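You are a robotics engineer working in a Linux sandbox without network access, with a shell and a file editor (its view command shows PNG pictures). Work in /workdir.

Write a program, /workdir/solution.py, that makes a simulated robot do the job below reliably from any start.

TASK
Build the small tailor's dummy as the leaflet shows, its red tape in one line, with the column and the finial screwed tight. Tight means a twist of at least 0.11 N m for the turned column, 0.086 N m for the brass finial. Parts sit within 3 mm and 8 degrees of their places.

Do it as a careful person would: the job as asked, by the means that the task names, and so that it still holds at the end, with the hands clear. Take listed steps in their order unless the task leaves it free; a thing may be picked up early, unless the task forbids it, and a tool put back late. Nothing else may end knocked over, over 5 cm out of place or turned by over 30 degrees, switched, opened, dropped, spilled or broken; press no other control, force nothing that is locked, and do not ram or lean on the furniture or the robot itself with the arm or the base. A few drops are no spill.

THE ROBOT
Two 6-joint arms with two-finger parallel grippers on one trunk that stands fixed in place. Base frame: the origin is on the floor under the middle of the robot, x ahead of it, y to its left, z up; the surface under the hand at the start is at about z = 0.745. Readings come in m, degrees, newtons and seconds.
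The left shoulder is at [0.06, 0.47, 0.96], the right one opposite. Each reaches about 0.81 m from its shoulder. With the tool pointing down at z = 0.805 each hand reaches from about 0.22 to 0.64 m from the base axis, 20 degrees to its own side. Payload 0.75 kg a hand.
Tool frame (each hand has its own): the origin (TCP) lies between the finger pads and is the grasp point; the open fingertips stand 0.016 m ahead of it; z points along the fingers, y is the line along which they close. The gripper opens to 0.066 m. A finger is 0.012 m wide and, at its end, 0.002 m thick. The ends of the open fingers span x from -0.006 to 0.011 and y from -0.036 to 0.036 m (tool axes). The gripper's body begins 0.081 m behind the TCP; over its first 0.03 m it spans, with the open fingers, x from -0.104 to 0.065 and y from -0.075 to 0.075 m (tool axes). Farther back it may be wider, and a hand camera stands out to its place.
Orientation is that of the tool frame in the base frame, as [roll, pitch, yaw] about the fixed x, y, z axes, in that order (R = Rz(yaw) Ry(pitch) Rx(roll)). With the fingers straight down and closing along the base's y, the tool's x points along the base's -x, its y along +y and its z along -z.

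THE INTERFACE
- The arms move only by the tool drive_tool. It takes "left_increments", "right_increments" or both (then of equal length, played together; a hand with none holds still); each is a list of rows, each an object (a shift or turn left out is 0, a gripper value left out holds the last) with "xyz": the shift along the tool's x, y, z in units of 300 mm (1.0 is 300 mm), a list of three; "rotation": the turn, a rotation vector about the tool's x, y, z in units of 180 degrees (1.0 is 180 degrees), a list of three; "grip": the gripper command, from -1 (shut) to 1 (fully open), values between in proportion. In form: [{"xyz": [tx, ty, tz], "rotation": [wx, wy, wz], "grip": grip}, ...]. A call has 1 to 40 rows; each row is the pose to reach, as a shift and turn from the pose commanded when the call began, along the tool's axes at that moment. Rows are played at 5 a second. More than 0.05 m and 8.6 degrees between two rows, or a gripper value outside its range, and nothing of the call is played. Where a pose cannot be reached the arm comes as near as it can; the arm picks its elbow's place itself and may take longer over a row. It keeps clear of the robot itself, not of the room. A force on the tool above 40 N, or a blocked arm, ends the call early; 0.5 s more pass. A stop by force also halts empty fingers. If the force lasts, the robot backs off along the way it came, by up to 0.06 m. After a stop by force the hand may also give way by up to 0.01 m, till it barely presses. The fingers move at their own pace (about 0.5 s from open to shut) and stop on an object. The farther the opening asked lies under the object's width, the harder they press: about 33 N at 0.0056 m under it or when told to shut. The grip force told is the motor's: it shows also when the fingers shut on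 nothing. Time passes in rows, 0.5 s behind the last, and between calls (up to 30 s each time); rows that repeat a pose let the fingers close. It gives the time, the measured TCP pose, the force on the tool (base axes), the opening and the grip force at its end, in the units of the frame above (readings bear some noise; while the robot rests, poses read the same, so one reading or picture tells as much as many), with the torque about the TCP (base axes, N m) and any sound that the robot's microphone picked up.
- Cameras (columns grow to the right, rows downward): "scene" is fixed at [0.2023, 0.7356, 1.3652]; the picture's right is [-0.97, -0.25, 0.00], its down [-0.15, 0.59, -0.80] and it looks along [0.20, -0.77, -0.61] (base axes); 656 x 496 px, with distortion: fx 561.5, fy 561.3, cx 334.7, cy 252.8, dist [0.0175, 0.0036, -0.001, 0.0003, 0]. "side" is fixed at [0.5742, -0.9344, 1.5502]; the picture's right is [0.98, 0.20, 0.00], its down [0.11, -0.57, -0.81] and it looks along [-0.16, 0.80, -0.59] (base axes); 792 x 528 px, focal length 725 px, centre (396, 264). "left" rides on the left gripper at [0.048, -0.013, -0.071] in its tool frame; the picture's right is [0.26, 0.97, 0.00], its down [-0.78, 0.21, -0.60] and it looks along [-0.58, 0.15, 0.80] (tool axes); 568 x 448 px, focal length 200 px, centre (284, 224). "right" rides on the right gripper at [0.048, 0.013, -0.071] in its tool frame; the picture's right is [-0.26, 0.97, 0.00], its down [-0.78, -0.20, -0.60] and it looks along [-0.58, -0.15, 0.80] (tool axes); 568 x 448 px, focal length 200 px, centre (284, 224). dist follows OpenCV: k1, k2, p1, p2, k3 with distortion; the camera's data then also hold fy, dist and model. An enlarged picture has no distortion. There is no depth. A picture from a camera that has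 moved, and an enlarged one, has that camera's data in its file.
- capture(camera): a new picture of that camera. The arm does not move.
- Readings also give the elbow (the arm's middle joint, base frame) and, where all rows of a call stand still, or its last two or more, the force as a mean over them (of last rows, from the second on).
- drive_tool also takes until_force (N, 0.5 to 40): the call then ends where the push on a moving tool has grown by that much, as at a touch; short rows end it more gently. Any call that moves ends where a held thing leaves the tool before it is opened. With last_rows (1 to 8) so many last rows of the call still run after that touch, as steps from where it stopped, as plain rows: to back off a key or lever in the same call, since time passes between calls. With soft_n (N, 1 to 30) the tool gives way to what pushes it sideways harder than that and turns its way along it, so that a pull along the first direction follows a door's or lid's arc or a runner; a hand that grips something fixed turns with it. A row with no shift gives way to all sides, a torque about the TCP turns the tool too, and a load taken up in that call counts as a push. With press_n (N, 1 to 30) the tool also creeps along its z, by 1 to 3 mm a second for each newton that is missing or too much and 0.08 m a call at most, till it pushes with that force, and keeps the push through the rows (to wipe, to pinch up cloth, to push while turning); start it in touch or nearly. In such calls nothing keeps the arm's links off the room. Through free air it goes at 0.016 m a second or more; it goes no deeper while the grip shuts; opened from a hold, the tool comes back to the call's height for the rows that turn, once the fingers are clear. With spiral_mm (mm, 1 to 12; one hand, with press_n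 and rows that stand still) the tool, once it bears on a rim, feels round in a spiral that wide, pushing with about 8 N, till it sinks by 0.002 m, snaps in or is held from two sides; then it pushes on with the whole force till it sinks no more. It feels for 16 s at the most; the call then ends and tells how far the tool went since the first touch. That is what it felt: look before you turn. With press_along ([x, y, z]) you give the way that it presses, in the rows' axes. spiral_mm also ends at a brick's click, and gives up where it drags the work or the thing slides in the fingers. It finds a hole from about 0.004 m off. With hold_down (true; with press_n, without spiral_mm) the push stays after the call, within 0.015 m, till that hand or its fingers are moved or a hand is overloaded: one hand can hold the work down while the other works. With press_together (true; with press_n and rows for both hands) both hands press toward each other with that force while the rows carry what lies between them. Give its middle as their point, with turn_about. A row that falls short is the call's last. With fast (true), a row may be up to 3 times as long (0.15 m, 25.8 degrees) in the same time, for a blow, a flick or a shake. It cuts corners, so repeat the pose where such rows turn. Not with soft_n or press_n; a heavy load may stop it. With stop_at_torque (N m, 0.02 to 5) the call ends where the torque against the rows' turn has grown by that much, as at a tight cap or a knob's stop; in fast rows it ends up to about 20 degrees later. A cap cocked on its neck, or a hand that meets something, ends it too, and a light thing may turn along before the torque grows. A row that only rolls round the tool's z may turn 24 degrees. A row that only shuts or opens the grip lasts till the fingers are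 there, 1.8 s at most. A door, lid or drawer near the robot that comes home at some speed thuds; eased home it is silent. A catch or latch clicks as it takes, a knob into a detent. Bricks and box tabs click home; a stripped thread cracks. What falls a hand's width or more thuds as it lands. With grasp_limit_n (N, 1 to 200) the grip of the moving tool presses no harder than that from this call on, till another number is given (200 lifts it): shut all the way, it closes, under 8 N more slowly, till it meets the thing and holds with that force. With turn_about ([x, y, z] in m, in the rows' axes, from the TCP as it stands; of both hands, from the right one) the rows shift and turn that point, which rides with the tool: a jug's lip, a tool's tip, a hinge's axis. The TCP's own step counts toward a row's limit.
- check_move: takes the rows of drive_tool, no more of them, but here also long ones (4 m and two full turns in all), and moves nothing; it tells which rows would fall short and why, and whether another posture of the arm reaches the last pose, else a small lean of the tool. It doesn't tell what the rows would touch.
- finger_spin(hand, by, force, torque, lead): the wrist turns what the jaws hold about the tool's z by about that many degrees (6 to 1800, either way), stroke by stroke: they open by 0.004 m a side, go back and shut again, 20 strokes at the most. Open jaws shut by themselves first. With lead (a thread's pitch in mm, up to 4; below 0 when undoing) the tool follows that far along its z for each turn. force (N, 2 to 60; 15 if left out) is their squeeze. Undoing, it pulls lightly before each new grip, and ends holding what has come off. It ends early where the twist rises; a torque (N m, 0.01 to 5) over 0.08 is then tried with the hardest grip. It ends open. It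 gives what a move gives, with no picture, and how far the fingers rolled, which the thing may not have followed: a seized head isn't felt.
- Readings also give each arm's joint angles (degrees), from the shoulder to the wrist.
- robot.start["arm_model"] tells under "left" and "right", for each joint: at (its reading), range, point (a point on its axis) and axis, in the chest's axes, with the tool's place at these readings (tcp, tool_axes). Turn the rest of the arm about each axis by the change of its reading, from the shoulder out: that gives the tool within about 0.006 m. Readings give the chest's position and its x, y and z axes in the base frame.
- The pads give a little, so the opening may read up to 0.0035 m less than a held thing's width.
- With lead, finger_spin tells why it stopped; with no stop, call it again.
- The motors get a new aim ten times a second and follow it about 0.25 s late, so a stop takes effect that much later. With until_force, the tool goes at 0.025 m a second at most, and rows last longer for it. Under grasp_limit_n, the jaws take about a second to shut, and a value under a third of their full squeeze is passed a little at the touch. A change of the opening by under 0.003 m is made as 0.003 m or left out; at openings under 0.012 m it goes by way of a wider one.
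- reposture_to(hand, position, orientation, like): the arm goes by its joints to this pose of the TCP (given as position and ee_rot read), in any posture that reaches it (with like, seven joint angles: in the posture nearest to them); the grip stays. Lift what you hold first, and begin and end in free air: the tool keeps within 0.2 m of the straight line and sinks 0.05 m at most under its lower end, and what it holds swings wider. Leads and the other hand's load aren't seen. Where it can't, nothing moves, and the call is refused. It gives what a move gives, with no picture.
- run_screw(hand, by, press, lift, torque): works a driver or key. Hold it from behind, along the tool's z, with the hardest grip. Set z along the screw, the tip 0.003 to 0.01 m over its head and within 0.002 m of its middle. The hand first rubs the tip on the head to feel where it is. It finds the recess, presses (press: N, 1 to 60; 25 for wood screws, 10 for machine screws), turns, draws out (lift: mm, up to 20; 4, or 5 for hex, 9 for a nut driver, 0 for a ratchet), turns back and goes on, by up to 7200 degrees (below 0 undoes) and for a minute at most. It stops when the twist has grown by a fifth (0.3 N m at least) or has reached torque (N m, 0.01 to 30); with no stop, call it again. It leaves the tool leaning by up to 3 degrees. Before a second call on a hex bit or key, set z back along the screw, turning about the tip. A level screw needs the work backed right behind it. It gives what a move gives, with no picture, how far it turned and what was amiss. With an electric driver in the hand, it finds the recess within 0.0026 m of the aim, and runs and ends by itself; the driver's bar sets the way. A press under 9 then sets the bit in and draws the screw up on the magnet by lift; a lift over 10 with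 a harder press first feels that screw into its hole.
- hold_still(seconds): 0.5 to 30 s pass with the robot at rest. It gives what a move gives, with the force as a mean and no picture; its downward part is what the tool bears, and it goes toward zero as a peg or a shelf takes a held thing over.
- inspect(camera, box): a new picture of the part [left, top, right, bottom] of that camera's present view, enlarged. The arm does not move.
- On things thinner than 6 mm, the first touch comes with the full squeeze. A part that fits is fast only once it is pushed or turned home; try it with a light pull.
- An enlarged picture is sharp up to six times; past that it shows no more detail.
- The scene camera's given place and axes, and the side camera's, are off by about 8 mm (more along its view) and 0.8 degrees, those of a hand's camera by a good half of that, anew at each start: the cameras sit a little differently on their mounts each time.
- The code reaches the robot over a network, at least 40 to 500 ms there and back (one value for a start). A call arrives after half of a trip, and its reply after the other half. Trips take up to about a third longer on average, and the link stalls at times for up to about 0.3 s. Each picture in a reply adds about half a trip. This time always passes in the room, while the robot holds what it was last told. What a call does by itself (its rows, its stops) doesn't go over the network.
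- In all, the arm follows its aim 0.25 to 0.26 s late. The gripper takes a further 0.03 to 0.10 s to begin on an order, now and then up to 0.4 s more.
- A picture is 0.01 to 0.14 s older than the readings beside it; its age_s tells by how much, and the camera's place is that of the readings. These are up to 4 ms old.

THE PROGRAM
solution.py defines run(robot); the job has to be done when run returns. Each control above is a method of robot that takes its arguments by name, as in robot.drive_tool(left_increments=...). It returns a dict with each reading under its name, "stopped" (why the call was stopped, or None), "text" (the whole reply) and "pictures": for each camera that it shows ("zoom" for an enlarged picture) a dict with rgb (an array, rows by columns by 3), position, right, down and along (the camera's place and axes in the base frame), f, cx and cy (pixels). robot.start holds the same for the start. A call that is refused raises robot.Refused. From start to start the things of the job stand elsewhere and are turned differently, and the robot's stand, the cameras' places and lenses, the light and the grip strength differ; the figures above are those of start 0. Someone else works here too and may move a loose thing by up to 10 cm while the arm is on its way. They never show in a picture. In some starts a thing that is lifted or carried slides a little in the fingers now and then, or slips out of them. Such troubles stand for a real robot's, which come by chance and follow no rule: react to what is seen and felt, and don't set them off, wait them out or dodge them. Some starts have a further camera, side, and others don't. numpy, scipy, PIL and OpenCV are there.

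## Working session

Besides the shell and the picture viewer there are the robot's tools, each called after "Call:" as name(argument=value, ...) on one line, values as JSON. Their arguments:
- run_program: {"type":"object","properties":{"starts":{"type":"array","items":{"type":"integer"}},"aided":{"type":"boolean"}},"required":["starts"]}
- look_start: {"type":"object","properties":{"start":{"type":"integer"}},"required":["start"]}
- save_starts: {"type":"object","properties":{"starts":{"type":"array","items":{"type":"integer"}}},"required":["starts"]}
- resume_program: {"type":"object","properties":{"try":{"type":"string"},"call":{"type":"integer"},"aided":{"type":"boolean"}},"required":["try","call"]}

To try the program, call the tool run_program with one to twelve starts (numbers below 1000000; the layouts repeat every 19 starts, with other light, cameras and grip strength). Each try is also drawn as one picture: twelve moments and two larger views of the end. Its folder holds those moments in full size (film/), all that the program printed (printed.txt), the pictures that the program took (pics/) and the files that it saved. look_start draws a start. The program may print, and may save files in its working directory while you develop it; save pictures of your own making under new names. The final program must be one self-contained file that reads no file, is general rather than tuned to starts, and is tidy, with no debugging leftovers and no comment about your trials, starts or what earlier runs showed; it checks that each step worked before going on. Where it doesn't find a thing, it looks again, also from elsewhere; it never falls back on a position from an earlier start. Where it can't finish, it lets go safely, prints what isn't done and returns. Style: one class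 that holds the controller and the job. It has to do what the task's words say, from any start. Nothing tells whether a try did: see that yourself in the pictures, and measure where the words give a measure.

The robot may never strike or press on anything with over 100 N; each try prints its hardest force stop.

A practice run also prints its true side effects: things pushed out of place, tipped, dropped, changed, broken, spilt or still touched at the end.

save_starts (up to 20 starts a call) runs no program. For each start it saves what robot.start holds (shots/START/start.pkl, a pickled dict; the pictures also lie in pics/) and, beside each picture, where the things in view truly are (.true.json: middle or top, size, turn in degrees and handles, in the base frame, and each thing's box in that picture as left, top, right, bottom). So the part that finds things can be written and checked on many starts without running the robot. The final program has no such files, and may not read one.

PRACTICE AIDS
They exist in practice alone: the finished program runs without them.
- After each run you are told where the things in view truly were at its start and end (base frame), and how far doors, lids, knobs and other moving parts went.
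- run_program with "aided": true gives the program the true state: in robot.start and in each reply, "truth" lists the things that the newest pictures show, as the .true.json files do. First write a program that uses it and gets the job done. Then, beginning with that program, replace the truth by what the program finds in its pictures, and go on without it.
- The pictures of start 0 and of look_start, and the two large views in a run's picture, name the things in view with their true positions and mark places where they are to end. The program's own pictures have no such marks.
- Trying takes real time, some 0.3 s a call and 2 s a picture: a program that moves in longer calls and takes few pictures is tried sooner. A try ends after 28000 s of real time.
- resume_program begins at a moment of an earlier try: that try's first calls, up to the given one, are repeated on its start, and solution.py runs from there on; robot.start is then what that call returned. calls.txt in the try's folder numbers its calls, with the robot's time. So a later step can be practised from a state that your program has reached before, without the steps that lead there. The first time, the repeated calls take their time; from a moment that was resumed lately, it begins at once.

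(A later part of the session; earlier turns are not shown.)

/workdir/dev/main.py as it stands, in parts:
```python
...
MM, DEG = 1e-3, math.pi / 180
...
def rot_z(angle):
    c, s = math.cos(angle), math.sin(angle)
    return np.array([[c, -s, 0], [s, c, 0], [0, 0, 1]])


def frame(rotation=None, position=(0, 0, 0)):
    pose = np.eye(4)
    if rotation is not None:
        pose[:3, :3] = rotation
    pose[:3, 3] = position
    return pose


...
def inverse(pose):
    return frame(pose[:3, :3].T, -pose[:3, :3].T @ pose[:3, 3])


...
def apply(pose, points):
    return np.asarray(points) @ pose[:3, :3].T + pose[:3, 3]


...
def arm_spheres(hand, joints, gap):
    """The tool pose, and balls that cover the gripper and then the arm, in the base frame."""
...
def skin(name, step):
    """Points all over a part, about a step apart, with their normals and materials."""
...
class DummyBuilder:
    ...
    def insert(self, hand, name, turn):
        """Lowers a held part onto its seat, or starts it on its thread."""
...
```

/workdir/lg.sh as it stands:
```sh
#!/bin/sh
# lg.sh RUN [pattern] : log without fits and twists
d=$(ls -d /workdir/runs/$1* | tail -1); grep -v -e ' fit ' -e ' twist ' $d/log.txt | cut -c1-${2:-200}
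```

Call:
run_program(starts=[14,16,8,23], aided=true)

```text
start 14: the program ran to its end; ended at 1314 s after 1056 calls; force stops 0; side effects: none; picture: runs/036_start14/film.png
truly, at the start (base frame, m): dummy foot middle [0.476, -0.073, 0.76], turned 65.0 degrees; brass collar middle [0.548, 0.392, 0.75], turned -133.0 degrees; hip block middle [0.452, -0.307, 0.772], turned -92.0 degrees; waist block middle [0.546, 0.264, 0.77], turned 2.0 degrees; chest block middle [0.29, -0.243, 0.768], turned -4.0 degrees; shoulder block middle [0.377, 0.235, 0.771], turned -52.0 degrees; neck block middle [0.589, 0.115, 0.764], turned -51.0 degrees; neck disc middle [0.393, 0.07, 0.75], turned 158.0 degrees; turned column middle [0.285, 0.03, 0.761], turned -90.0 degrees; brass finial middle [0.517, 0.185, 0.759], turned 33.0 degrees; leaflet middle [0.753, 0.161, 0.878], turned -95.0 degrees
truly, at the end (base frame, m): dummy foot middle [0.344, 0.133, 0.76], turned 66.0 degrees; brass collar middle [0.344, 0.134, 0.827], turned 136.0 degrees; hip block middle [0.344, 0.133, 0.86], turned -116.0 degrees; waist block middle [0.344, 0.134, 0.902], turned -116.0 degrees; chest block middle [0.341, 0.136, 0.941], turned -116.0 degrees; shoulder block middle [0.341, 0.136, 0.981], turned -116.0 degrees; neck block middle [0.343, 0.135, 1.016], turned -118.0 degrees; neck disc middle [0.343, 0.135, 1.024], turned -38.0 degrees; turned column middle [0.344, 0.133, 0.808], turned 54.0 degrees; brass finial middle [0.343, 0.135, 1.044], turned -63.0 degrees; new rubber middle [0.394, -0.84, 0.765], turned -90.0 degrees; wooden rest middle [0.394, -0.84, 0.753], turned -90.0 degrees
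side masked
[88 t76] survey foot(0.3,5.4,-0.1,0,0) column(0.7,5.2,0.3,0.4,0.3) collar(-1.2,5.2,0,0,0) hip(1.3,5,0.5,0.1,0) waist(-0.9,5.2,-0,0.2,0) chest(1.5,4.3,0.5,0.7,0) shoulder(-0.6,4.8,0.5,0.7,0) neck(0.1,5.7,0,-1.3,0) disc(-0.5,4.5,-0.3,0,0) finial(-0.7,5.7,0.5,0,0) leaflet (-2,1,-1) cpu 21
[165 t171] forget foot(-27.7,60.3,-0,0,0.1) confirm
[165 t171] recover Trouble('the foot is not where it was') confirm:1653 < take_hold:1674 < slide_foot:1767
Trouble with 0 parts fitted: the foot is not where it was.
[190 t214] recover Trouble('drive_tool was refused: row 1 steps farther than a row can; nothing moved') call:931 < play:1120 < follow:1146 < creep:1173
Trouble with 0 parts fitted: drive_tool was refused: row 1 steps farther than a row can; nothing moved.
The dummy is built.
[1056 t1311] end cpu 73 hip -116 wai -116 che -116 sho -116 nec -118

start 16: the program ran to its end; ended at 1242 s after 1083 calls; force stops 0; side effects: none; picture: runs/036_start16/film.png
truly, at the start (base frame, m): dummy foot middle [0.395, 0.34, 0.76], turned -28.0 degrees; brass collar middle [0.375, 0.197, 0.75], turned 13.0 degrees; hip block middle [0.286, 0.02, 0.772], turned 101.0 degrees; waist block middle [0.296, 0.546, 0.77], turned 55.0 degrees; chest block middle [0.376, -0.154, 0.768], turned -95.0 degrees; shoulder block middle [0.619, 0.462, 0.771], turned 13.0 degrees; neck block middle [0.3, 0.119, 0.764], turned -15.0 degrees; neck disc middle [0.519, 0.496, 0.75], turned 88.0 degrees; turned column middle [0.466, 0.19, 0.761], turned 50.0 degrees; brass finial middle [0.372, 0.586, 0.759], turned -141.0 degrees; leaflet middle [0.678, 0.188, 0.878], turned -92.0 degrees
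truly, at the end (base frame, m): dummy foot middle [0.345, 0.234, 0.76], turned -32.0 degrees; brass collar middle [0.345, 0.234, 0.827], turned 51.0 degrees; hip block middle [0.346, 0.234, 0.86], turned -114.0 degrees; waist block middle [0.346, 0.234, 0.902], turned -114.0 degrees; chest block middle [0.343, 0.236, 0.941], turned -114.0 degrees; shoulder block middle [0.344, 0.236, 0.981], turned -114.0 degrees; neck block middle [0.345, 0.235, 1.016], turned -116.0 degrees; neck disc middle [0.346, 0.235, 1.024], turned 68.0 degrees; turned column middle [0.345, 0.234, 0.808], turned -113.0 degrees; brass finial middle [0.345, 0.235, 1.044], turned 62.0 degrees; new rubber middle [0.344, -0.74, 0.765], turned -90.0 degrees; wooden rest middle [0.344, -0.74, 0.753], turned -90.0 degrees; clamp bar middle [0.44, -0.74, 0.751], turned -87.0 degrees
side masked
[76 t70] survey hip(1.6,3.4,0.5,-179.5,0)* chest(2.3,3.8,0.5,0,0)* shoulder(0.9,4.1,0.5,0.2,0) disc(1,4.3,-0.3,0,0) leaflet (3,-1,1) cpu 22
[154 t154] forget column(25,-10,0,0,0) confirm
[154 t154] recover Trouble('the column is not where it was') confirm:1653 < put:1703 < relay:1711 < prepare:1738
Trouble with 1 parts fitted: the column is not where it was.
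[518 t576] recover Trouble('the left arm was stopped: stopped in row 6 (left hand): the held thing left the tool; the commanded pose is now the measured one') move_joints:1153 < move:1168 < pick:1685 < add:1983
Trouble with 4 parts fitted: the left arm was stopped: stopped in row 6 (left hand): the held thing left the tool; the commanded pose is now the measured one.
[518 t576] forget waist(0.8,4.2,28.8,0.5,0.3) put_back
[810 t912] recover Trouble('the left arm was stopped: stopped in row 5 (left hand): the held thing left the tool; the commanded pose is now the measured one') move_joints:1153 < travel:1271 < go:1274 < insert:1853 < add:1984
Trouble with 9 parts fitted: the left arm was stopped: stopped in row 5 (left hand): the held thing left the tool; the commanded pose is now the measured one.
[810 t912] forget finial(10.2,7.5,124.1,0,1.3) put_back
The dummy is built.
[1083 t1240] end cpu 89 hip -114 wai -114 che -114 sho -114 nec -116

start 8: the program ran to its end; ended at 1600 s after 1118 calls; force stops 0; side effects: df waist is still touched; picture: runs/036_start8/film.png
truly, at the start (base frame, m): dummy foot middle [0.263, 0.228, 0.76], turned -91.0 degrees; brass collar middle [0.258, 0.376, 0.75], turned -76.0 degrees; hip block middle [0.435, -0.03, 0.772], turned -85.0 degrees; waist block middle [0.535, 0.39, 0.77], turned -83.0 degrees; chest block middle [0.24, 0.059, 0.768], turned 19.0 degrees; shoulder block middle [0.414, 0.454, 0.771], turned -20.0 degrees; neck block middle [0.455, 0.253, 0.764], turned 88.0 degrees; neck disc middle [0.217, 0.481, 0.75], turned 134.0 degrees; turned column middle [0.524, 0.152, 0.761], turned -125.0 degrees; brass finial middle [0.441, 0.377, 0.759], turned -29.0 degrees; leaflet middle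 [0.704, 0.132, 0.878], turned -84.0 degrees
truly, at the end (base frame, m): dummy foot middle [0.26, 0.23, 0.76], turned -93.0 degrees; brass collar middle [0.26, 0.23, 0.827], turned -21.0 degrees; hip block middle [0.261, 0.229, 0.86], turned -107.0 degrees; waist block middle [0.26, 0.229, 0.902], turned -107.0 degrees; chest block middle [0.255, 0.23, 0.941], turned -107.0 degrees; shoulder block middle [0.255, 0.23, 0.981], turned -107.0 degrees; neck block middle [0.257, 0.23, 1.016], turned -107.0 degrees; neck disc middle [0.258, 0.229, 1.024], turned 113.0 degrees; turned column middle [0.26, 0.23, 0.808], turned -102.0 degrees; brass finial middle [0.369, 0.36, 0.76], turned -89.0 degrees; new rubber middle [0.344, -0.74, 0.765], turned -90.0 degrees; wooden rest middle [0.344, -0.74, 0.753], turned -90.0 degrees; clamp bar middle [0.44, -0.74, 0.751], turned -87.0 degrees; leaflet middle [0.704, 0.132, 0.878], turned -84.0 degrees
 put_back
[940 t1321] forget finial(1.4,4.4,-0.5,138.8,-179.9) confirm
[940 t1321] recover Trouble('the finial is not where it was') confirm:1653 < take_hold:1674 < pick:1683 < add:1983
Trouble with 9 parts fitted: the finial is not where it was.
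[958 t1347] forget finial(-1.4,-0.2,-1.8,-26,-95.3) confirm
[958 t1347] recover Trouble('the finial is not where it was') confirm:1653 < take_hold:1672 < pick:1683 < relay:1710
Trouble with 9 parts fitted: the finial is not where it was.
[978 t1379] forget finial(-1.4,-0.2,-1.7,-25.9,-95.4) confirm
[978 t1379] recover Trouble('the finial is not where it was') confirm:1653 < take_hold:1672 < pick:1683 < relay:1710
Trouble with 9 parts fitted: the finial is not where it was.
[998 t1409] forget finial(-1.2,0,-1.8,-26,-95.1) confirm
[998 t1409] recover Trouble('the finial is not where it was') confirm:1653 < take_hold:1672 < pick:1683 < relay:1710
Trouble with 9 parts fitted: the finial is not where it was.
[1018 t1441] forget finial(-1.4,-0.2,-1.8,-26,-95.3) confirm
[1018 t1441] recover Trouble('the finial is not where it was') confirm:1653 < take_hold:1672 < pick:1683 < relay:1710
Trouble with 9 parts fitted: the finial is not where it was.
[1038 t1472] forget finial(-1.4,-0.2,-1.7,-25.9,-95.4) confirm
[1038 t1472] recover Trouble('the finial is not where it was') confirm:1653 < take_hold:1672 < pick:1683 < relay:1710
Trouble with 9 parts fitted: the finial is not where it was.
[1058 t1503] forget finial(-1.3,-0.1,-1.8,-25.9,-95.3) confirm
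[1058 t1503] recover Trouble('the finial is not where it was') confirm:1653 < take_hold:1672 < pick:1683 < relay:1710
Trouble with 9 parts fitted: the finial is not where it was.
[1078 t1535] forget finial(-1.3,-0.1,-1.8,-26,-95.3) confirm
[1078 t1535] recover Trouble('the finial is not where it was') confirm:1653 < take_hold:1672 < pick:1683 < relay:1710
Trouble with 9 parts fitted: the finial is not where it was.
[1098 t1566] forget finial(-1.4,-0.3,-1.7,-25.9,-95.4) confirm
[1098 t1566] recover Trouble('the finial is not where it was') confirm:1653 < take_hold:1672 < pick:1683 < relay:1710
Trouble with 9 parts fitted: the finial is not where it was.
[1118 t1598] forget finial(-1.3,-0.2,-1.7,-25.9,-95.4) confirm
[1118 t1598] recover Trouble('the finial is not where it was') confirm:1653 < take_hold:1672 < pick:1683 < relay:1710
[1118 t1598] EXC RuntimeError('enough') build:109 < run:2050 < job:67 < launch:116
[1118 t1598] end cpu 107 hip -107 wai -107 che -107 sho -107 nec -107

start 23: the program ran to its end; ended at 1391 s after 1287 calls; force stops 1, the hardest at 41 N; side effects: none; picture: runs/036_start23/film.png
truly, at the start (base frame, m): dummy foot middle [0.56, 0.078, 0.76], turned -143.0 degrees; brass collar middle [0.314, 0.168, 0.75], turned 79.0 degrees; hip block middle [0.575, -0.285, 0.772], turned -174.0 degrees; waist block middle [0.446, 0.512, 0.77], turned -21.0 degrees; chest block middle [0.411, -0.221, 0.768], turned -109.0 degrees; shoulder block middle [0.62, 0.362, 0.771], turned 104.0 degrees; neck block middle [0.294, -0.032, 0.764], turned 93.0 degrees; neck disc middle [0.485, 0.317, 0.75], turned -144.0 degrees; turned column middle [0.527, -0.097, 0.761], turned -112.0 degrees; brass finial middle [0.436,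 0.066, 0.759], turned 92.0 degrees
truly, at the end (base frame, m): dummy foot middle [0.401, 0.181, 0.76], turned -131.0 degrees; brass collar middle [0.401, 0.181, 0.827], turned -90.0 degrees; hip block middle [0.402, 0.181, 0.86], turned -120.0 degrees; waist block middle [0.402, 0.181, 0.902], turned -120.0 degrees; chest block middle [0.399, 0.183, 0.941], turned -120.0 degrees; shoulder block middle [0.4, 0.183, 0.981], turned -120.0 degrees; neck block middle [0.402, 0.182, 1.016], turned -121.0 degrees; neck disc middle [0.402, 0.182, 1.024], turned 78.0 degrees; turned column middle [0.401, 0.181, 0.808], turned -77.0 degrees; brass finial middle [0.402, 0.182, 1.044], turned 76.0 degrees; new rubber middle [0.444, -0.84, 0.765], turned -90.0 degrees; wooden rest middle [0.444, -0.84, 0.753], turned -90.0 degrees
[106 t75] survey neck(1,1.2,-0,-8.4,0)* leaflet (-4,4,-0) cpu 26
[125 t97] recover Trouble('the left arm was stopped: stopped in row 3 (left hand): the force on the tool passed its limit at 41 N (the readings are from after the stop); the commanded pose is now the measured one') move_joints:1153 < move:1168 < settle:1182 < take_hold:1675
Trouble with 0 parts fitted: the left arm was stopped: stopped in row 3 (left hand): the force on the tool passed its limit at 41 N (the readings are from after the stop); the commanded pose is now the measured one.
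[155 t132] recover Trouble('the left arm was stopped: stopped in row 10 (left hand): the held thing left the tool; the commanded pose is now the measured one') move_joints:1153 < travel:1271 < go:1274 < put:1694
Trouble with 0 parts fitted: the left arm was stopped: stopped in row 10 (left hand): the held thing left the tool; the commanded pose is now the measured one.
[155 t132] forget collar(-6.9,3.1,48.7,0,1.2) put_back
[193 t164] recover Trouble('the left arm was stopped: stopped in row 5 (left hand): the held thing left the tool; the commanded pose is now the measured one') move_joints:1153 < travel:1271 < go:1274 < put:1694
Trouble with 0 parts fitted: the left arm was stopped: stopped in row 5 (left hand): the held thing left the tool; the commanded pose is now the measured one.
[193 t164] forget finial(-30.9,-5.1,49.7,0,1.3) put_back
The dummy is built.
[1287 t1387] end cpu 104 hip -120 wai -120 che -120 sho -120 nec -121
```

```bash
cd /workdir; ./lg.sh 036_start8 220 | awk '/ADD finial/{p=1} p' | head -50; ls runs/036_start8/o | tail -50 | head -20; cat dev/pics.py
```

```text
[738 t1066] ADD finial
[738 t1066] misfit finial aside 234.6 above -283.3 lean 0.0 turn 0.0 finial(-0.1,0.2,0.6,0,0) finial [0.441, 0.377, 0.759] yaw -29.0 tilt 0 []
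[738 t1066] take left 0 finial(-0.1,0.2,0.6,0,0) finial [0.441, 0.377, 0.759] yaw -29.0 tilt 0
[758 t1101] held gap 22.9 finial(-1.1,0.2,-0.3,0,0) finial [0.442, 0.377, 0.76] yaw -29.0 tilt 0
[765 t1103] check_hold finial(-0.7,-0.2,0,0,0.2) -> finial(-1.3,-0.7,0.8,0,0.8) moved (0.1,0.2,1.1,0.1,-0.7,0.1) gap 22.9
[767 t1108] STOPPED stopped in row 6 (left hand): the held thing left the tool; the commanded pose is now the measured one
[767 t1110] recover Trouble('the left arm was stopped: stopped in row 6 (left hand): the held thing left the tool; the commanded pose is now the measured one') move_joints:1153 < travel:1271 < go:1274 < insert:1853 < add
[767 t1110] forget finial(2.9,-31.4,158.2,172.7,-112) put_back
[787 t1114] found left finial(-0.8,0,-0.2,22,0.1) lying
[788 t1114] ADD finial
[788 t1114] misfit finial aside 254.4 above -264.5 lean 119.1 turn 0.0 finial(-0.8,0,-0.2,22,0.1) finial [0.461, 0.404, 0.757] yaw 7.0 tilt 119 []
[788 t1114] take left 0 finial(-0.8,0,-0.2,22,0.1) finial [0.461, 0.404, 0.757] yaw 7.0 tilt 119
[801 t1149] held gap 22.9 finial(0.2,-1,-0.1,22,-0.3) finial [0.46, 0.405, 0.757] yaw 7.0 tilt 119
[805 t1151] check_hold finial(0.3,-0.2,-0.1,21.7,-0.3) -> finial(-1.3,0.3,-0.6,21.6,-0.9) moved (0,0.3,-0.5,-0.6,-0.2,-0) gap 22.9
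[805 t1151] put finial [0.42 0.42 0.76]
[810 t1160] check_hold finial(-1,0.1,0.9,86.8,-1) -> finial(-0.5,0.2,0.5,86.8,-1.5) moved (-0,-0.4,0.1,-0.5,-0.2,-0) gap 22.9
[812 t1166] creep left 1 (-1.4,0.8,7) -> (-0.1,-0.2,1) [-3.3, 0.6, 3.1]
[817 t1170] put done finial(-1.3,0.4,-0.2,90.6,-0.2) finial [0.412, 0.419, 0.757] yaw 82.0 tilt 90
[818 t1170] take left -42 finial(-1.3,0.4,-0.2,90.6,-0.2) finial [0.412, 0.419, 0.757] yaw 82.0 tilt 90
[829 t1190] held gap 23.2 finial(-1.1,-0.5,0.1,89,0.6) finial [0.412, 0.42, 0.757] yaw 83.0 tilt 90
[834 t1192] check_hold finial(-1.4,-1,0.4,88,0.9) -> finial(-2.4,-0.2,0.6,88.7,0.2) moved (-1.5,0.4,-0.1,-0.6,0.7,0.2) gap 23.2
[834 t1192] put finial [0.41 0.42 0.75]
[842 t1202] check_hold finial(-0.4,-0.5,1.5,0,0.1) -> finial(-0.7,-0.1,1.1,0,-1.9) moved (-0.1,-0.4,-0.4,-0.9,0.1,-0.3) gap 23.2
[844 t1209] creep left 1 (0.7,1.3,6.7) -> (0.9,0.9,2) [-2.0, 0.1, 10.1]
[849 t1213] put done finial(-1.4,-0.4,0.5,0,0) finial [0.41, 0.418, 0.759] yaw -122.0 tilt 0
[850 t1213] take left 0 finial(-1.4,-0.4,0.5,0,0) finial [0.41, 0.418, 0.759] yaw -122.0 tilt 0
[864 t1239] held gap 23.1 finial(-1.4,-0.3,-0.4,0,0.1) finial [0.41, 0.418, 0.76] yaw -122.0 tilt 0
[868 t1241] check_hold finial(-1,-0.5,0.3,0,0.3) -> finial(-1.5,0.1,-0.1,0,1.4) moved (0,-0.4,0.6,-0.2,1,0) gap 22.9
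[870 t1244] STOPPED stopped in row 6 (left hand): the held thing left the tool; the commanded pose is now the measured one
[870 t1246] recover Trouble('the left arm was stopped: stopped in row 6 (left hand): the held thing left the tool; the commanded pose is now the measured one') move_joints:1153 < travel:1271 < go:1274 < insert:1853 < add
[870 t1246] forget finial(85.5,68.1,136.8,-120.8,-60) put_back
[884 t1252] found side finial(3,-2.4,-0,-90.2,-0.2) lying
[885 t1252] ADD finial
[885 t1252] misfit finial aside 128.7 above -271.3 lean 89.8 turn 0.0 finial(3,-2.4,-0,-90.2,-0.2) finial [0.349, 0.324, 0.757] yaw 59.0 tilt 90 []
[885 t1252] take left 42 finial(3,-2.4,-0,-90.2,-0.2) finial [0.349, 0.324, 0.757] yaw 59.0 tilt 90
[898 t1279] held gap 23.1 finial(3,-3.4,-0,-90.6,-0.2) finial [0.349, 0.325, 0.757] yaw 59.0 tilt 90
[908 t1281] check_hold finial(3.1,-2.9,0.7,-92.6,0.3) -> finial(3.2,-3.4,-0.4,-92.5,0.4) moved (-0,0,-0,-0,0,0) gap 23.1
[908 t1281] put finial [0.37 0.36 0.74]
[916 t1294] check_hold finial(-0.8,-1.6,5.7,41,-178.8) -> finial(-1,-0,5.6,56,-178.1) moved (0.4,0.7,0.8,-0.1,0.6,-0) gap 23.1
[918 t1301] creep left 1 (-0.9,-0.4,7.9) -> (-0.3,-0.4,6.4) [-5.7, 4.5, 19.4]
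[926 t1305] put done finial(1.3,4.4,-0.5,145.3,-180) finial [0.369, 0.36, 0.76] yaw -89.0 tilt 180
[927 t1305] take left 0 finial(1.3,4.4,-0.5,145.3,-180) finial [0.369, 0.36, 0.76] yaw -89.0 tilt 180
[940 t1321] forget finial(1.4,4.4,-0.5,138.8,-179.9) confirm
[940 t1321] recover Trouble('the finial is not where it was') confirm:1653 < take_hold:1674 < pick:1683 < add:1983
[950 t1333] found scene finial(-1.4,-0.2,-1.8,-26,-95.3) lying
[951 t1333] ADD finial
[951 t1333] misfit finial aside 184.5 above -271.3 lean 84.7 turn 0.0 finial(-1.4,-0.2,-1.8,-26,-95.3) finial [0.369, 0.36, 0.76] yaw -89.0 tilt 180 []
[951 t1333] take left 15 finial(-1.4,-0.2,-1.8,-26,-95.3) finial [0.369, 0.36, 0.76] yaw -89.0 tilt 180
[958 t1347] forget finial(-1.4,-0.2,-1.8,-26,-95.3) confirm
[958 t1347] recover Trouble('the finial is not where it was') confirm:1653 < take_hold:1672 < pick:1683 < relay:1710
562_left_finial.jpg
563_side_finial.jpg
564_left_finial.jpg
565_side_finial.jpg
566_scene_finial.jpg
567_scene_finial.jpg
568_scene_finial.jpg
569_scene_finial.jpg
575_side_finial.jpg
576_left_finial.jpg
577_side_finial.jpg
578_left_finial.jpg
579_side_finial.jpg
580_scene_finial.jpg
581_scene_finial.jpg
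582_scene_finial.jpg
583_scene_finial.jpg
586_scene_finial.jpg
589_side_finial.jpg
590_left_finial.jpg
"""pics.py RUN from to [RUN from to ...]: montage of the pictures of these calls"""
import glob,cv2,numpy as np,os,sys
rows=[]; A=sys.argv[1:]
for d,a,b in zip(A[::3],map(int,A[1::3]),map(int,A[2::3])):
    d=sorted(glob.glob('/workdir/runs/'+d+'*'))[0]
    fs=sorted(glob.glob(d+'/pics/*_zoom.png'),key=lambda f:int(os.path.basename(f).split('_')[0]))
    cs=[int(l.split()[0]) for l in open(d+'/calls.txt') if 'inspect' in l]
    ims=[cv2.putText(cv2.resize(cv2.imread(f),(240,180)),'%d'%c,(3,15),0,.5,(0,255,255),1) for f,c in zip(fs,cs) if a<=c<=b]
    ims+=[np.zeros((180,240,3),np.uint8)]*(-len(ims)%7)
    rows+=[np.hstack(ims[i:i+7]) for i in range(0,len(ims),7)]
cv2.imwrite('/workdir/v/pics.png',np.vstack(rows))
```

View /workdir/runs/036_start8/film.png

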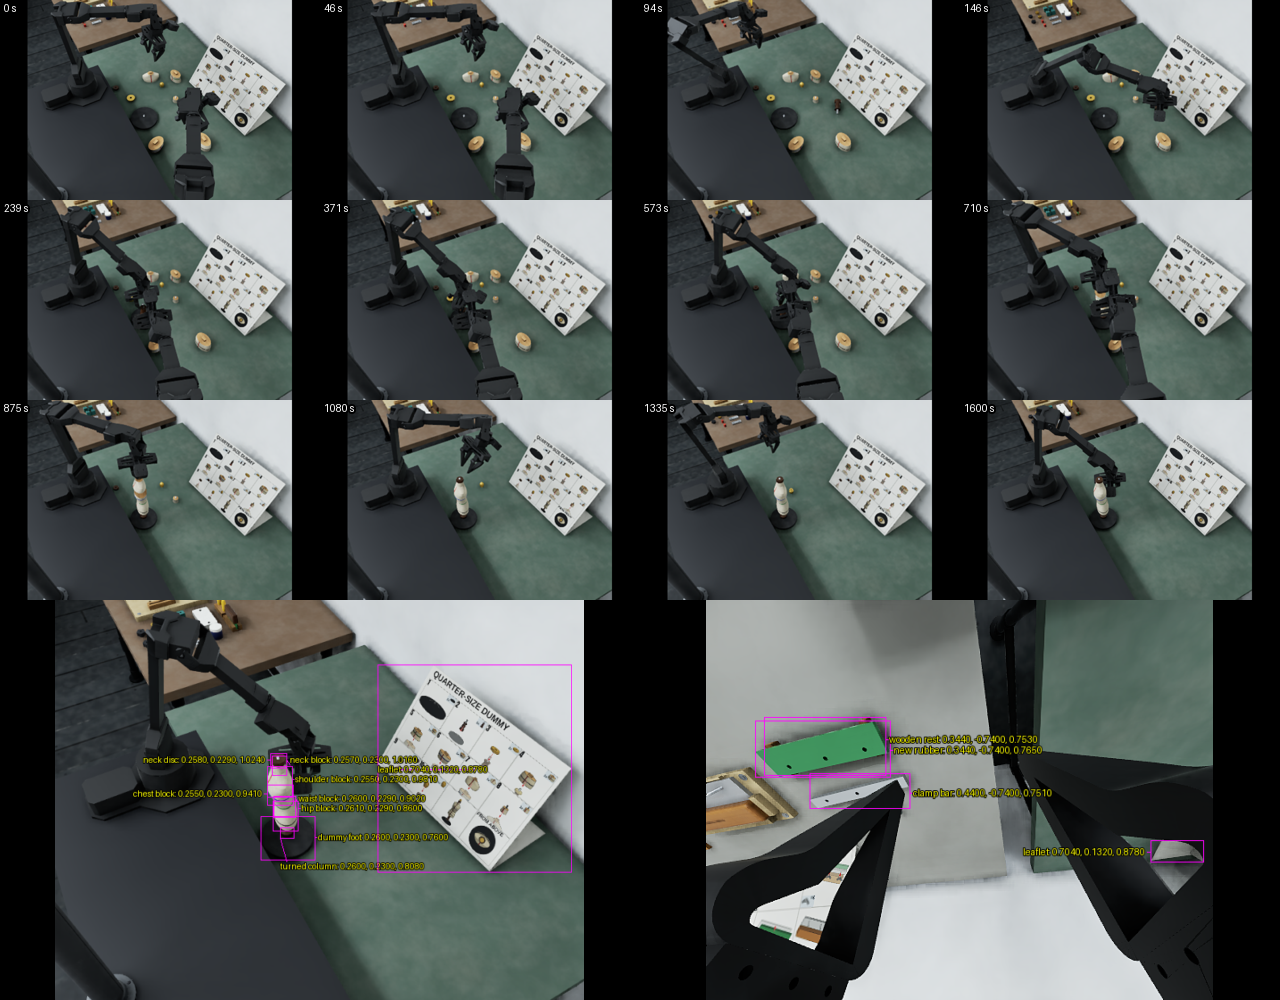

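```bash
cd /workdir; awk '/^\[870 /{p=1} /^\[959 /{p=0} p' runs/036_start8/log.txt | grep ' fit ' | cut -c1-130 | head -70; python3 dev/pics.py 036_start8 871 958
```

```text
[875 t1252]      fit 445 scene finial None finial(-90.3,-95,285.7,-59,-90)
[875 t1252]      fit 446 scene finial None finial(-90.3,-95,285.7,-59,-90)
[876 t1252]      fit 447 scene finial None finial(-90.3,-95,292.2,-59,-90)
[876 t1252]      fit 448 scene finial None finial(-90.3,-95,292.2,-59,-90)
[877 t1252]      fit 449 scene finial n 19 share 0.41 sur 0.0 finial(1,1,2.5,-59,-90)
[877 t1252]      fit 450 scene finial n 30 share 0.64 sur 0.6 finial(1,1,-0.1,76,0)
[877 t1252]      fit 451 scene finial n 20 share 0.45 sur 0.4 finial(1,1,-0,16,27)
[877 t1252]      fit 452 scene finial n 30 share 0.64 sur 0.6 finial(1,1,-0.1,76,0)
[877 t1252]      fit 453 scene finial n 30 share 0.64 sur 0.6 finial(1,1,-0.1,76,0)
[878 t1252]      fit 454 scene finial n 19 share 0.41 sur 0.0 finial(1,-4,2.5,-59,-90)
[878 t1252]      fit 455 scene finial n 23 share 0.51 sur 0.4 finial(1,-4,-0.1,-104,0)
[878 t1252]      fit 456 scene finial n 17 share 0.35 sur 0.1 finial(1,-4,-0,-89,27)
[878 t1252]      fit 457 scene finial n 23 share 0.51 sur 0.4 finial(1,-4,-0.1,-104,0)
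[878 t1252]      fit 458 scene finial n 23 share 0.51 sur 0.4 finial(1,-4,-0.1,-104,0)
[879 t1252]      fit 459 scene finial n 18 share 0.39 sur 0.1 finial(1,-4,2.5,-59,-90)
[879 t1252]      fit 460 scene finial n 22 share 0.48 sur 0.6 finial(1,-4,-0.1,-104,0)
[879 t1252]      fit 461 scene finial n 18 share 0.37 sur 0.1 finial(1,-4,-0,-89,27)
[879 t1252]      fit 462 scene finial n 22 share 0.48 sur 0.6 finial(1,-4,-0.1,-104,0)
[879 t1252]      fit 463 scene finial n 22 share 0.48 sur 0.6 finial(1,-4,-0.1,-104,0)
[881 t1252]      fit 464 side finial None finial(-90.3,-95,285.7,-59,-90)
[881 t1252]      fit 465 side finial None finial(-90.3,-95,285.7,-59,-90)
[882 t1252]      fit 466 side finial None finial(-90.3,-95,292.2,-59,-90)
[882 t1252]      fit 467 side finial None finial(-90.3,-95,292.2,-59,-90)
[883 t1252]      fit 468 side finial n 21 share 0.50 sur 0.0 finial(1,-4,2.5,-59,-90)
[883 t1252]      fit 469 side finial n 28 share 0.67 sur 0.1 finial(6,-4,-0.1,-89,0)
[883 t1252]      fit 470 side finial n 16 share 0.40 sur 0.1 finial(1,-4,-0,-119,27)
[883 t1252]      fit 471 side finial n 28 share 0.67 sur 0.1 finial(6,-4,-0.1,-89,0)
[883 t1252]      fit 472 side finial n 28 share 0.67 sur 0.1 finial(6,-4,-0.1,-89,0)
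[884 t1252]      fit 473 scene finial n 15 share 0.33 sur 0.2 finial(3,-2.4,-0,-90.2,-0.2)
[889 t1268]      fit 474 left finial n 31 share 0.33 sur 0.2 finial(3,-2.4,-0,-90.2,-0.2)
[890 t1268]      fit 475 scene finial n 15 share 0.33 sur 0.2 finial(3,-2.4,-0,-90.2,-0.2)
[891 t1268]      fit 476 side finial n 29 share 0.69 sur 0.1 finial(3,-2.4,-0,-90.2,-0.2)
[893 t1272]      fit 477 left finial n 39 share 0.41 sur 0.7 finial(3,-2.4,-0,-90.4,-0.2)
[894 t1272]      fit 478 scene finial n 15 share 0.43 sur 0.2 finial(3,-2.4,-0,-90.4,-0.2)
[895 t1272]      fit 479 side finial n 27 share 0.64 sur 0.1 finial(3,-2.4,-0,-90.4,-0.2)
[900 t1281]      fit 480 left finial n 10 share 0.16 sur 0.2 finial(3.4,-3.6,0.2,-92.5,0.4)
[901 t1281]      fit 481 scene finial n 9 share 0.33 sur 0.5 finial(3.4,-3.6,-0.8,-92.5,0.4)
[902 t1281]      fit 482 side finial n 19 share 0.73 sur 0.1 finial(3.4,-3.6,-0.8,-92.5,0.4)
[903 t1281]      fit 483 left finial n 12 share 0.20 sur 0.4 finial(3.3,-3.5,-0.6,-92.5,0.4)
[904 t1281]      fit 484 scene finial n 9 share 0.38 sur 0.5 finial(3.3,-3.5,-0.6,-92.5,0.4)
[905 t1281]      fit 485 side finial n 20 share 0.74 sur 0.2 finial(3.3,-3.5,-0.6,-92.5,0.4)
[906 t1281]      fit 486 left finial n 16 share 0.30 sur 0.2 finial(3.2,-3.4,-0.4,-92.5,0.4)
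[907 t1281]      fit 487 scene finial n 6 share 0.25 sur 0.2 finial(3.2,-3.4,-0.4,-92.5,0.4)
[908 t1281]      fit 488 side finial n 20 share 0.74 sur 0.1 finial(3.2,-3.4,-0.4,-92.5,0.4)
[911 t1294]      fit 489 left finial n 8 share 0.15 sur 0.2 finial(-1.2,-0.8,4.8,23.6,-178.6)
[912 t1294]      fit 490 scene finial n 25 share 0.78 sur 0.0 finial(-1.2,-0.8,4.8,23.6,-178.6)
[913 t1294]      fit 491 side finial n 11 share 0.69 sur 0.1 finial(-0.5,-0.1,5.7,27,-178.3)
[914 t1294]      fit 492 left finial n 9 share 0.16 sur 0.1 finial(-0.1,0.1,5.6,23.6,-178.3)
[915 t1294]      fit 493 scene finial n 25 share 0.86 sur 0.0 finial(-0.1,0.1,5.6,23.6,-178.3)
[916 t1294]      fit 494 side finial n 12 share 0.80 sur 0.0 finial(-1,-0,5.6,56,-178.1)
[921 t1305]      fit 495 left finial n 24 share 0.25 sur 2.8 finial(1,0,-0.5,89,-180)
[922 t1305]      fit 496 scene finial n 22 share 0.49 sur 1.5 finial(1,0,-0.5,89,-180)
[923 t1305]      fit 497 side finial n 9 share 0.82 sur 0.2 finial(1,0,-0.5,89,-180)
[924 t1305]      fit 498 left finial n 11 share 0.14 sur 2.4 finial(1,0,-0.5,89,-180)
[925 t1305]      fit 499 scene finial n 34 share 0.76 sur 1.1 finial(1,0,-0.5,89,-180)
[926 t1305]      fit 500 side finial None finial(1.3,4.4,-0.5,145.3,-180)
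[931 t1317]      fit 501 left finial n 29 share 0.36 sur 14.9 finial(1.3,4.4,-0.5,145.3,-180)
[932 t1317]      fit 502 scene finial n 33 share 0.73 sur 0.3 finial(1.3,4.4,-0.5,145.3,-180)
[933 t1317]      fit 503 side finial None finial(1.4,4.4,-0.5,138.8,-179.9)
[935 t1321]      fit 504 left finial n 37 share 0.43 sur 16.8 finial(1.4,4.4,-0.5,138.8,-179.9)
[936 t1321]      fit 505 scene finial n 15 share 0.68 sur 0.1 finial(1.4,4.4,-0.5,138.8,-179.9)
[937 t1321]      fit 506 side finial None finial(1.4,4.4,-0.5,138.8,-179.9)
[938 t1321]      fit 507 left finial n 41 share 0.47 sur 1.4 finial(1.4,4.4,-0.5,138.8,-179.9)
[939 t1321]      fit 508 scene finial n 15 share 0.68 sur 0.0 finial(1.4,4.4,-0.5,138.8,-179.9)
[940 t1321]      fit 509 side finial n 16 share 0.70 sur 1.2 finial(1.4,4.4,-0.5,138.8,-179.9)
[947 t1333]      fit 510 scene finial None finial(-110.3,-131.3,282.7,89,-180)
[947 t1333]      fit 511 scene finial None finial(-110.3,-131.3,282.7,89,-180)
[948 t1333]      fit 512 scene finial None finial(-110.3,-131.3,289.2,89,-180)
[948 t1333]      fit 513 scene finial None finial(-110.3,-131.3,289.2,89,-180)
[949 t1333]      fit 514 scene finial n 33 share 0.72 sur 0.2 finial(1,5,-0.5,89,-180)
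```

View /workdir/v/pics.png

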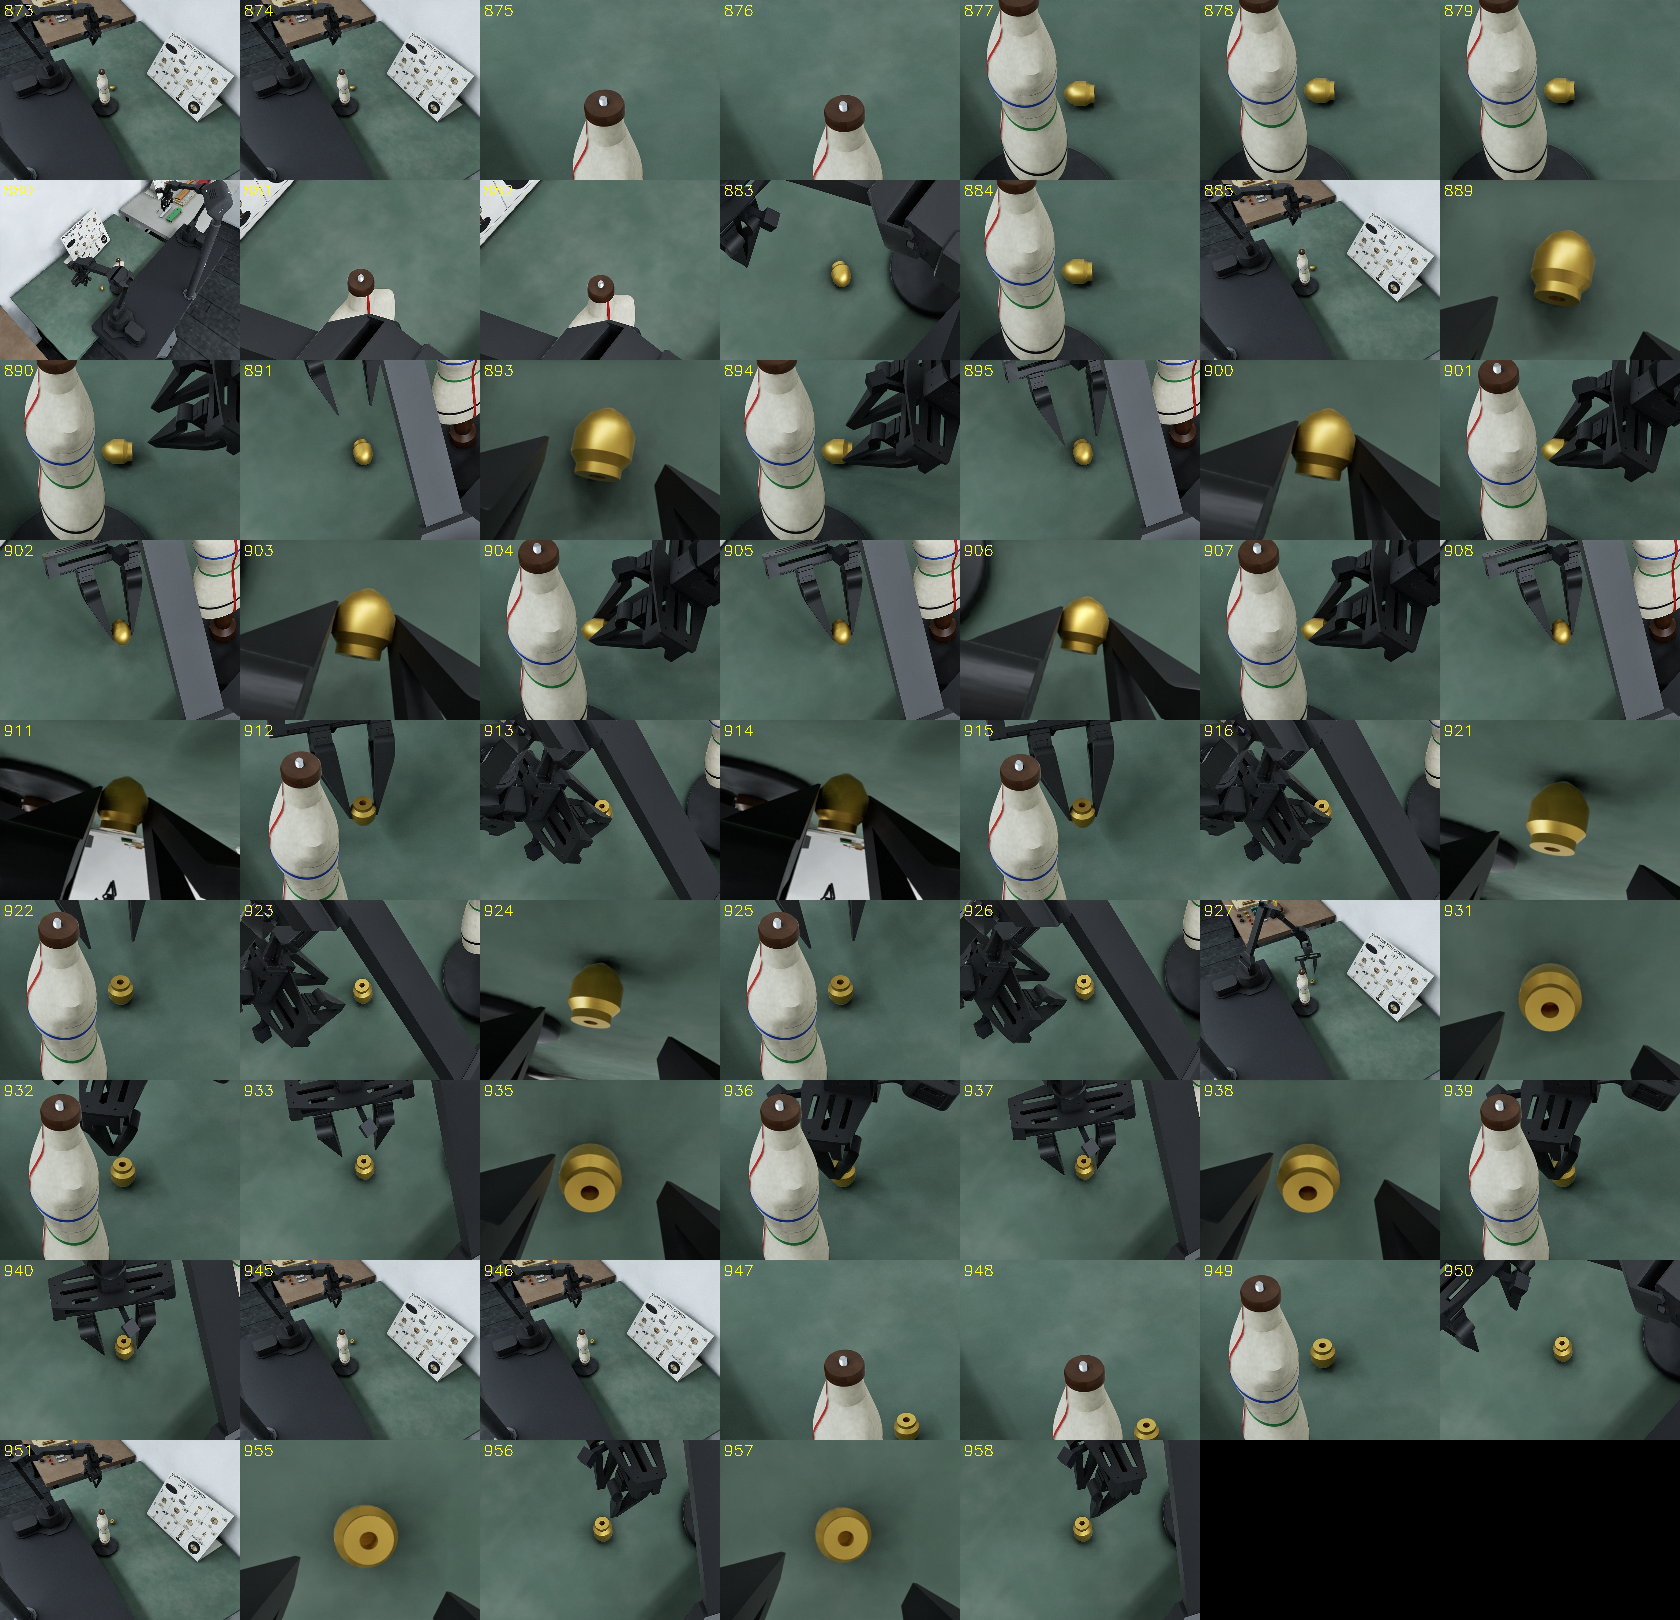

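```bash
cd /workdir; grep -e '^left_joint' -e '^left_finger' -e '^left_pos' -e left_ee runs/036_start8/texts.txt | tail -4; ls runs/036_start8/film | tail -4; python3 - <<'E'
import sys,re; sys.path.insert(0,'dev')
from main import *
np.set_printoptions(precision=3,suppress=True,linewidth=170)
t=open('runs/036_start8/texts.txt').read()
q=np.delete(np.array(re.findall(r'left_joint angles: \[(.*)\]',t)[-1].split(','),float),2)*DEG
tool,c,r=arm_spheres('left',q,.042)
pts=np.vstack([apply(frame(rot_z(-107*DEG),(.26,.229,z)),skin(n,.003)[0]) for n,z in (('hip',.8322),('waist',.877),('chest',.917),('shoulder',.954))])
d,i=cKDTree(pts).query(c); print(np.c_[c,r,d-r][10:18]); loc=apply(inverse(tool),pts); k=np.argmin(np.linalg.norm(loc[:,:2],axis=1)); print(loc[k]); w=loc[(pts[:,2]>.877)&(pts[:,2]<.917)]; print(w[np.argsort(np.linalg.norm(w[:,:2],axis=1))[::60][:12]])
E
python3 dev/pics.py 036_start8 1105 1118; python3 -c "
import cv2,glob
f=sorted(glob.glob('/workdir/runs/036_start8/pics/*_zoom.png'),key=lambda f:int(f.split('/')[-1].split('_')[0]))
import numpy as np
cv2.imwrite('/workdir/v/m.png',np.hstack([cv2.resize(cv2.imread(x),(660,500)) for x in f[-2:]]+[cv2.resize(cv2.imread(sorted(glob.glob('/workdir/runs/036_start8/film/*'))[-1]),(660,500))]))"
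```

```text
left_position: [0.3605, 0.3344, 0.8227]
left_ee_rot: [177.5, -16.5, 63.0]
left_finger_gap: 0.042
left_joint angles: [34.3, 12.9, 0.0, 125.8, -24.6, 43.7, -64.8]
08_875s.png
09_1080s.png
10_1335s.png
11_1600s.png
[[ 0.309  0.244  0.904  0.032 -0.005]
 [ 0.325  0.275  0.914  0.032  0.018]
 [ 0.358  0.34   0.936  0.032  0.079]
 [ 0.302  0.331  0.924  0.038  0.035]
 [ 0.383  0.288  0.928  0.038  0.069]
 [ 0.368  0.357  0.913  0.028  0.106]
 [ 0.335  0.299  0.966  0.052  0.012]
 [ 0.327  0.288  1.014  0.048  0.013]]
[-0.049 -0.033 -0.181]
[[-0.077 -0.033 -0.122]
 [-0.078 -0.044 -0.118]
 [-0.082 -0.04  -0.104]
 [-0.079 -0.05  -0.121]
 [-0.086 -0.044 -0.085]
 [-0.091 -0.041 -0.086]
 [-0.102 -0.016 -0.115]
 [-0.1   -0.038 -0.089]
 [-0.094 -0.057 -0.1  ]
 [-0.102 -0.051 -0.09 ]
 [-0.115 -0.023 -0.092]
 [-0.118 -0.023 -0.093]]
```

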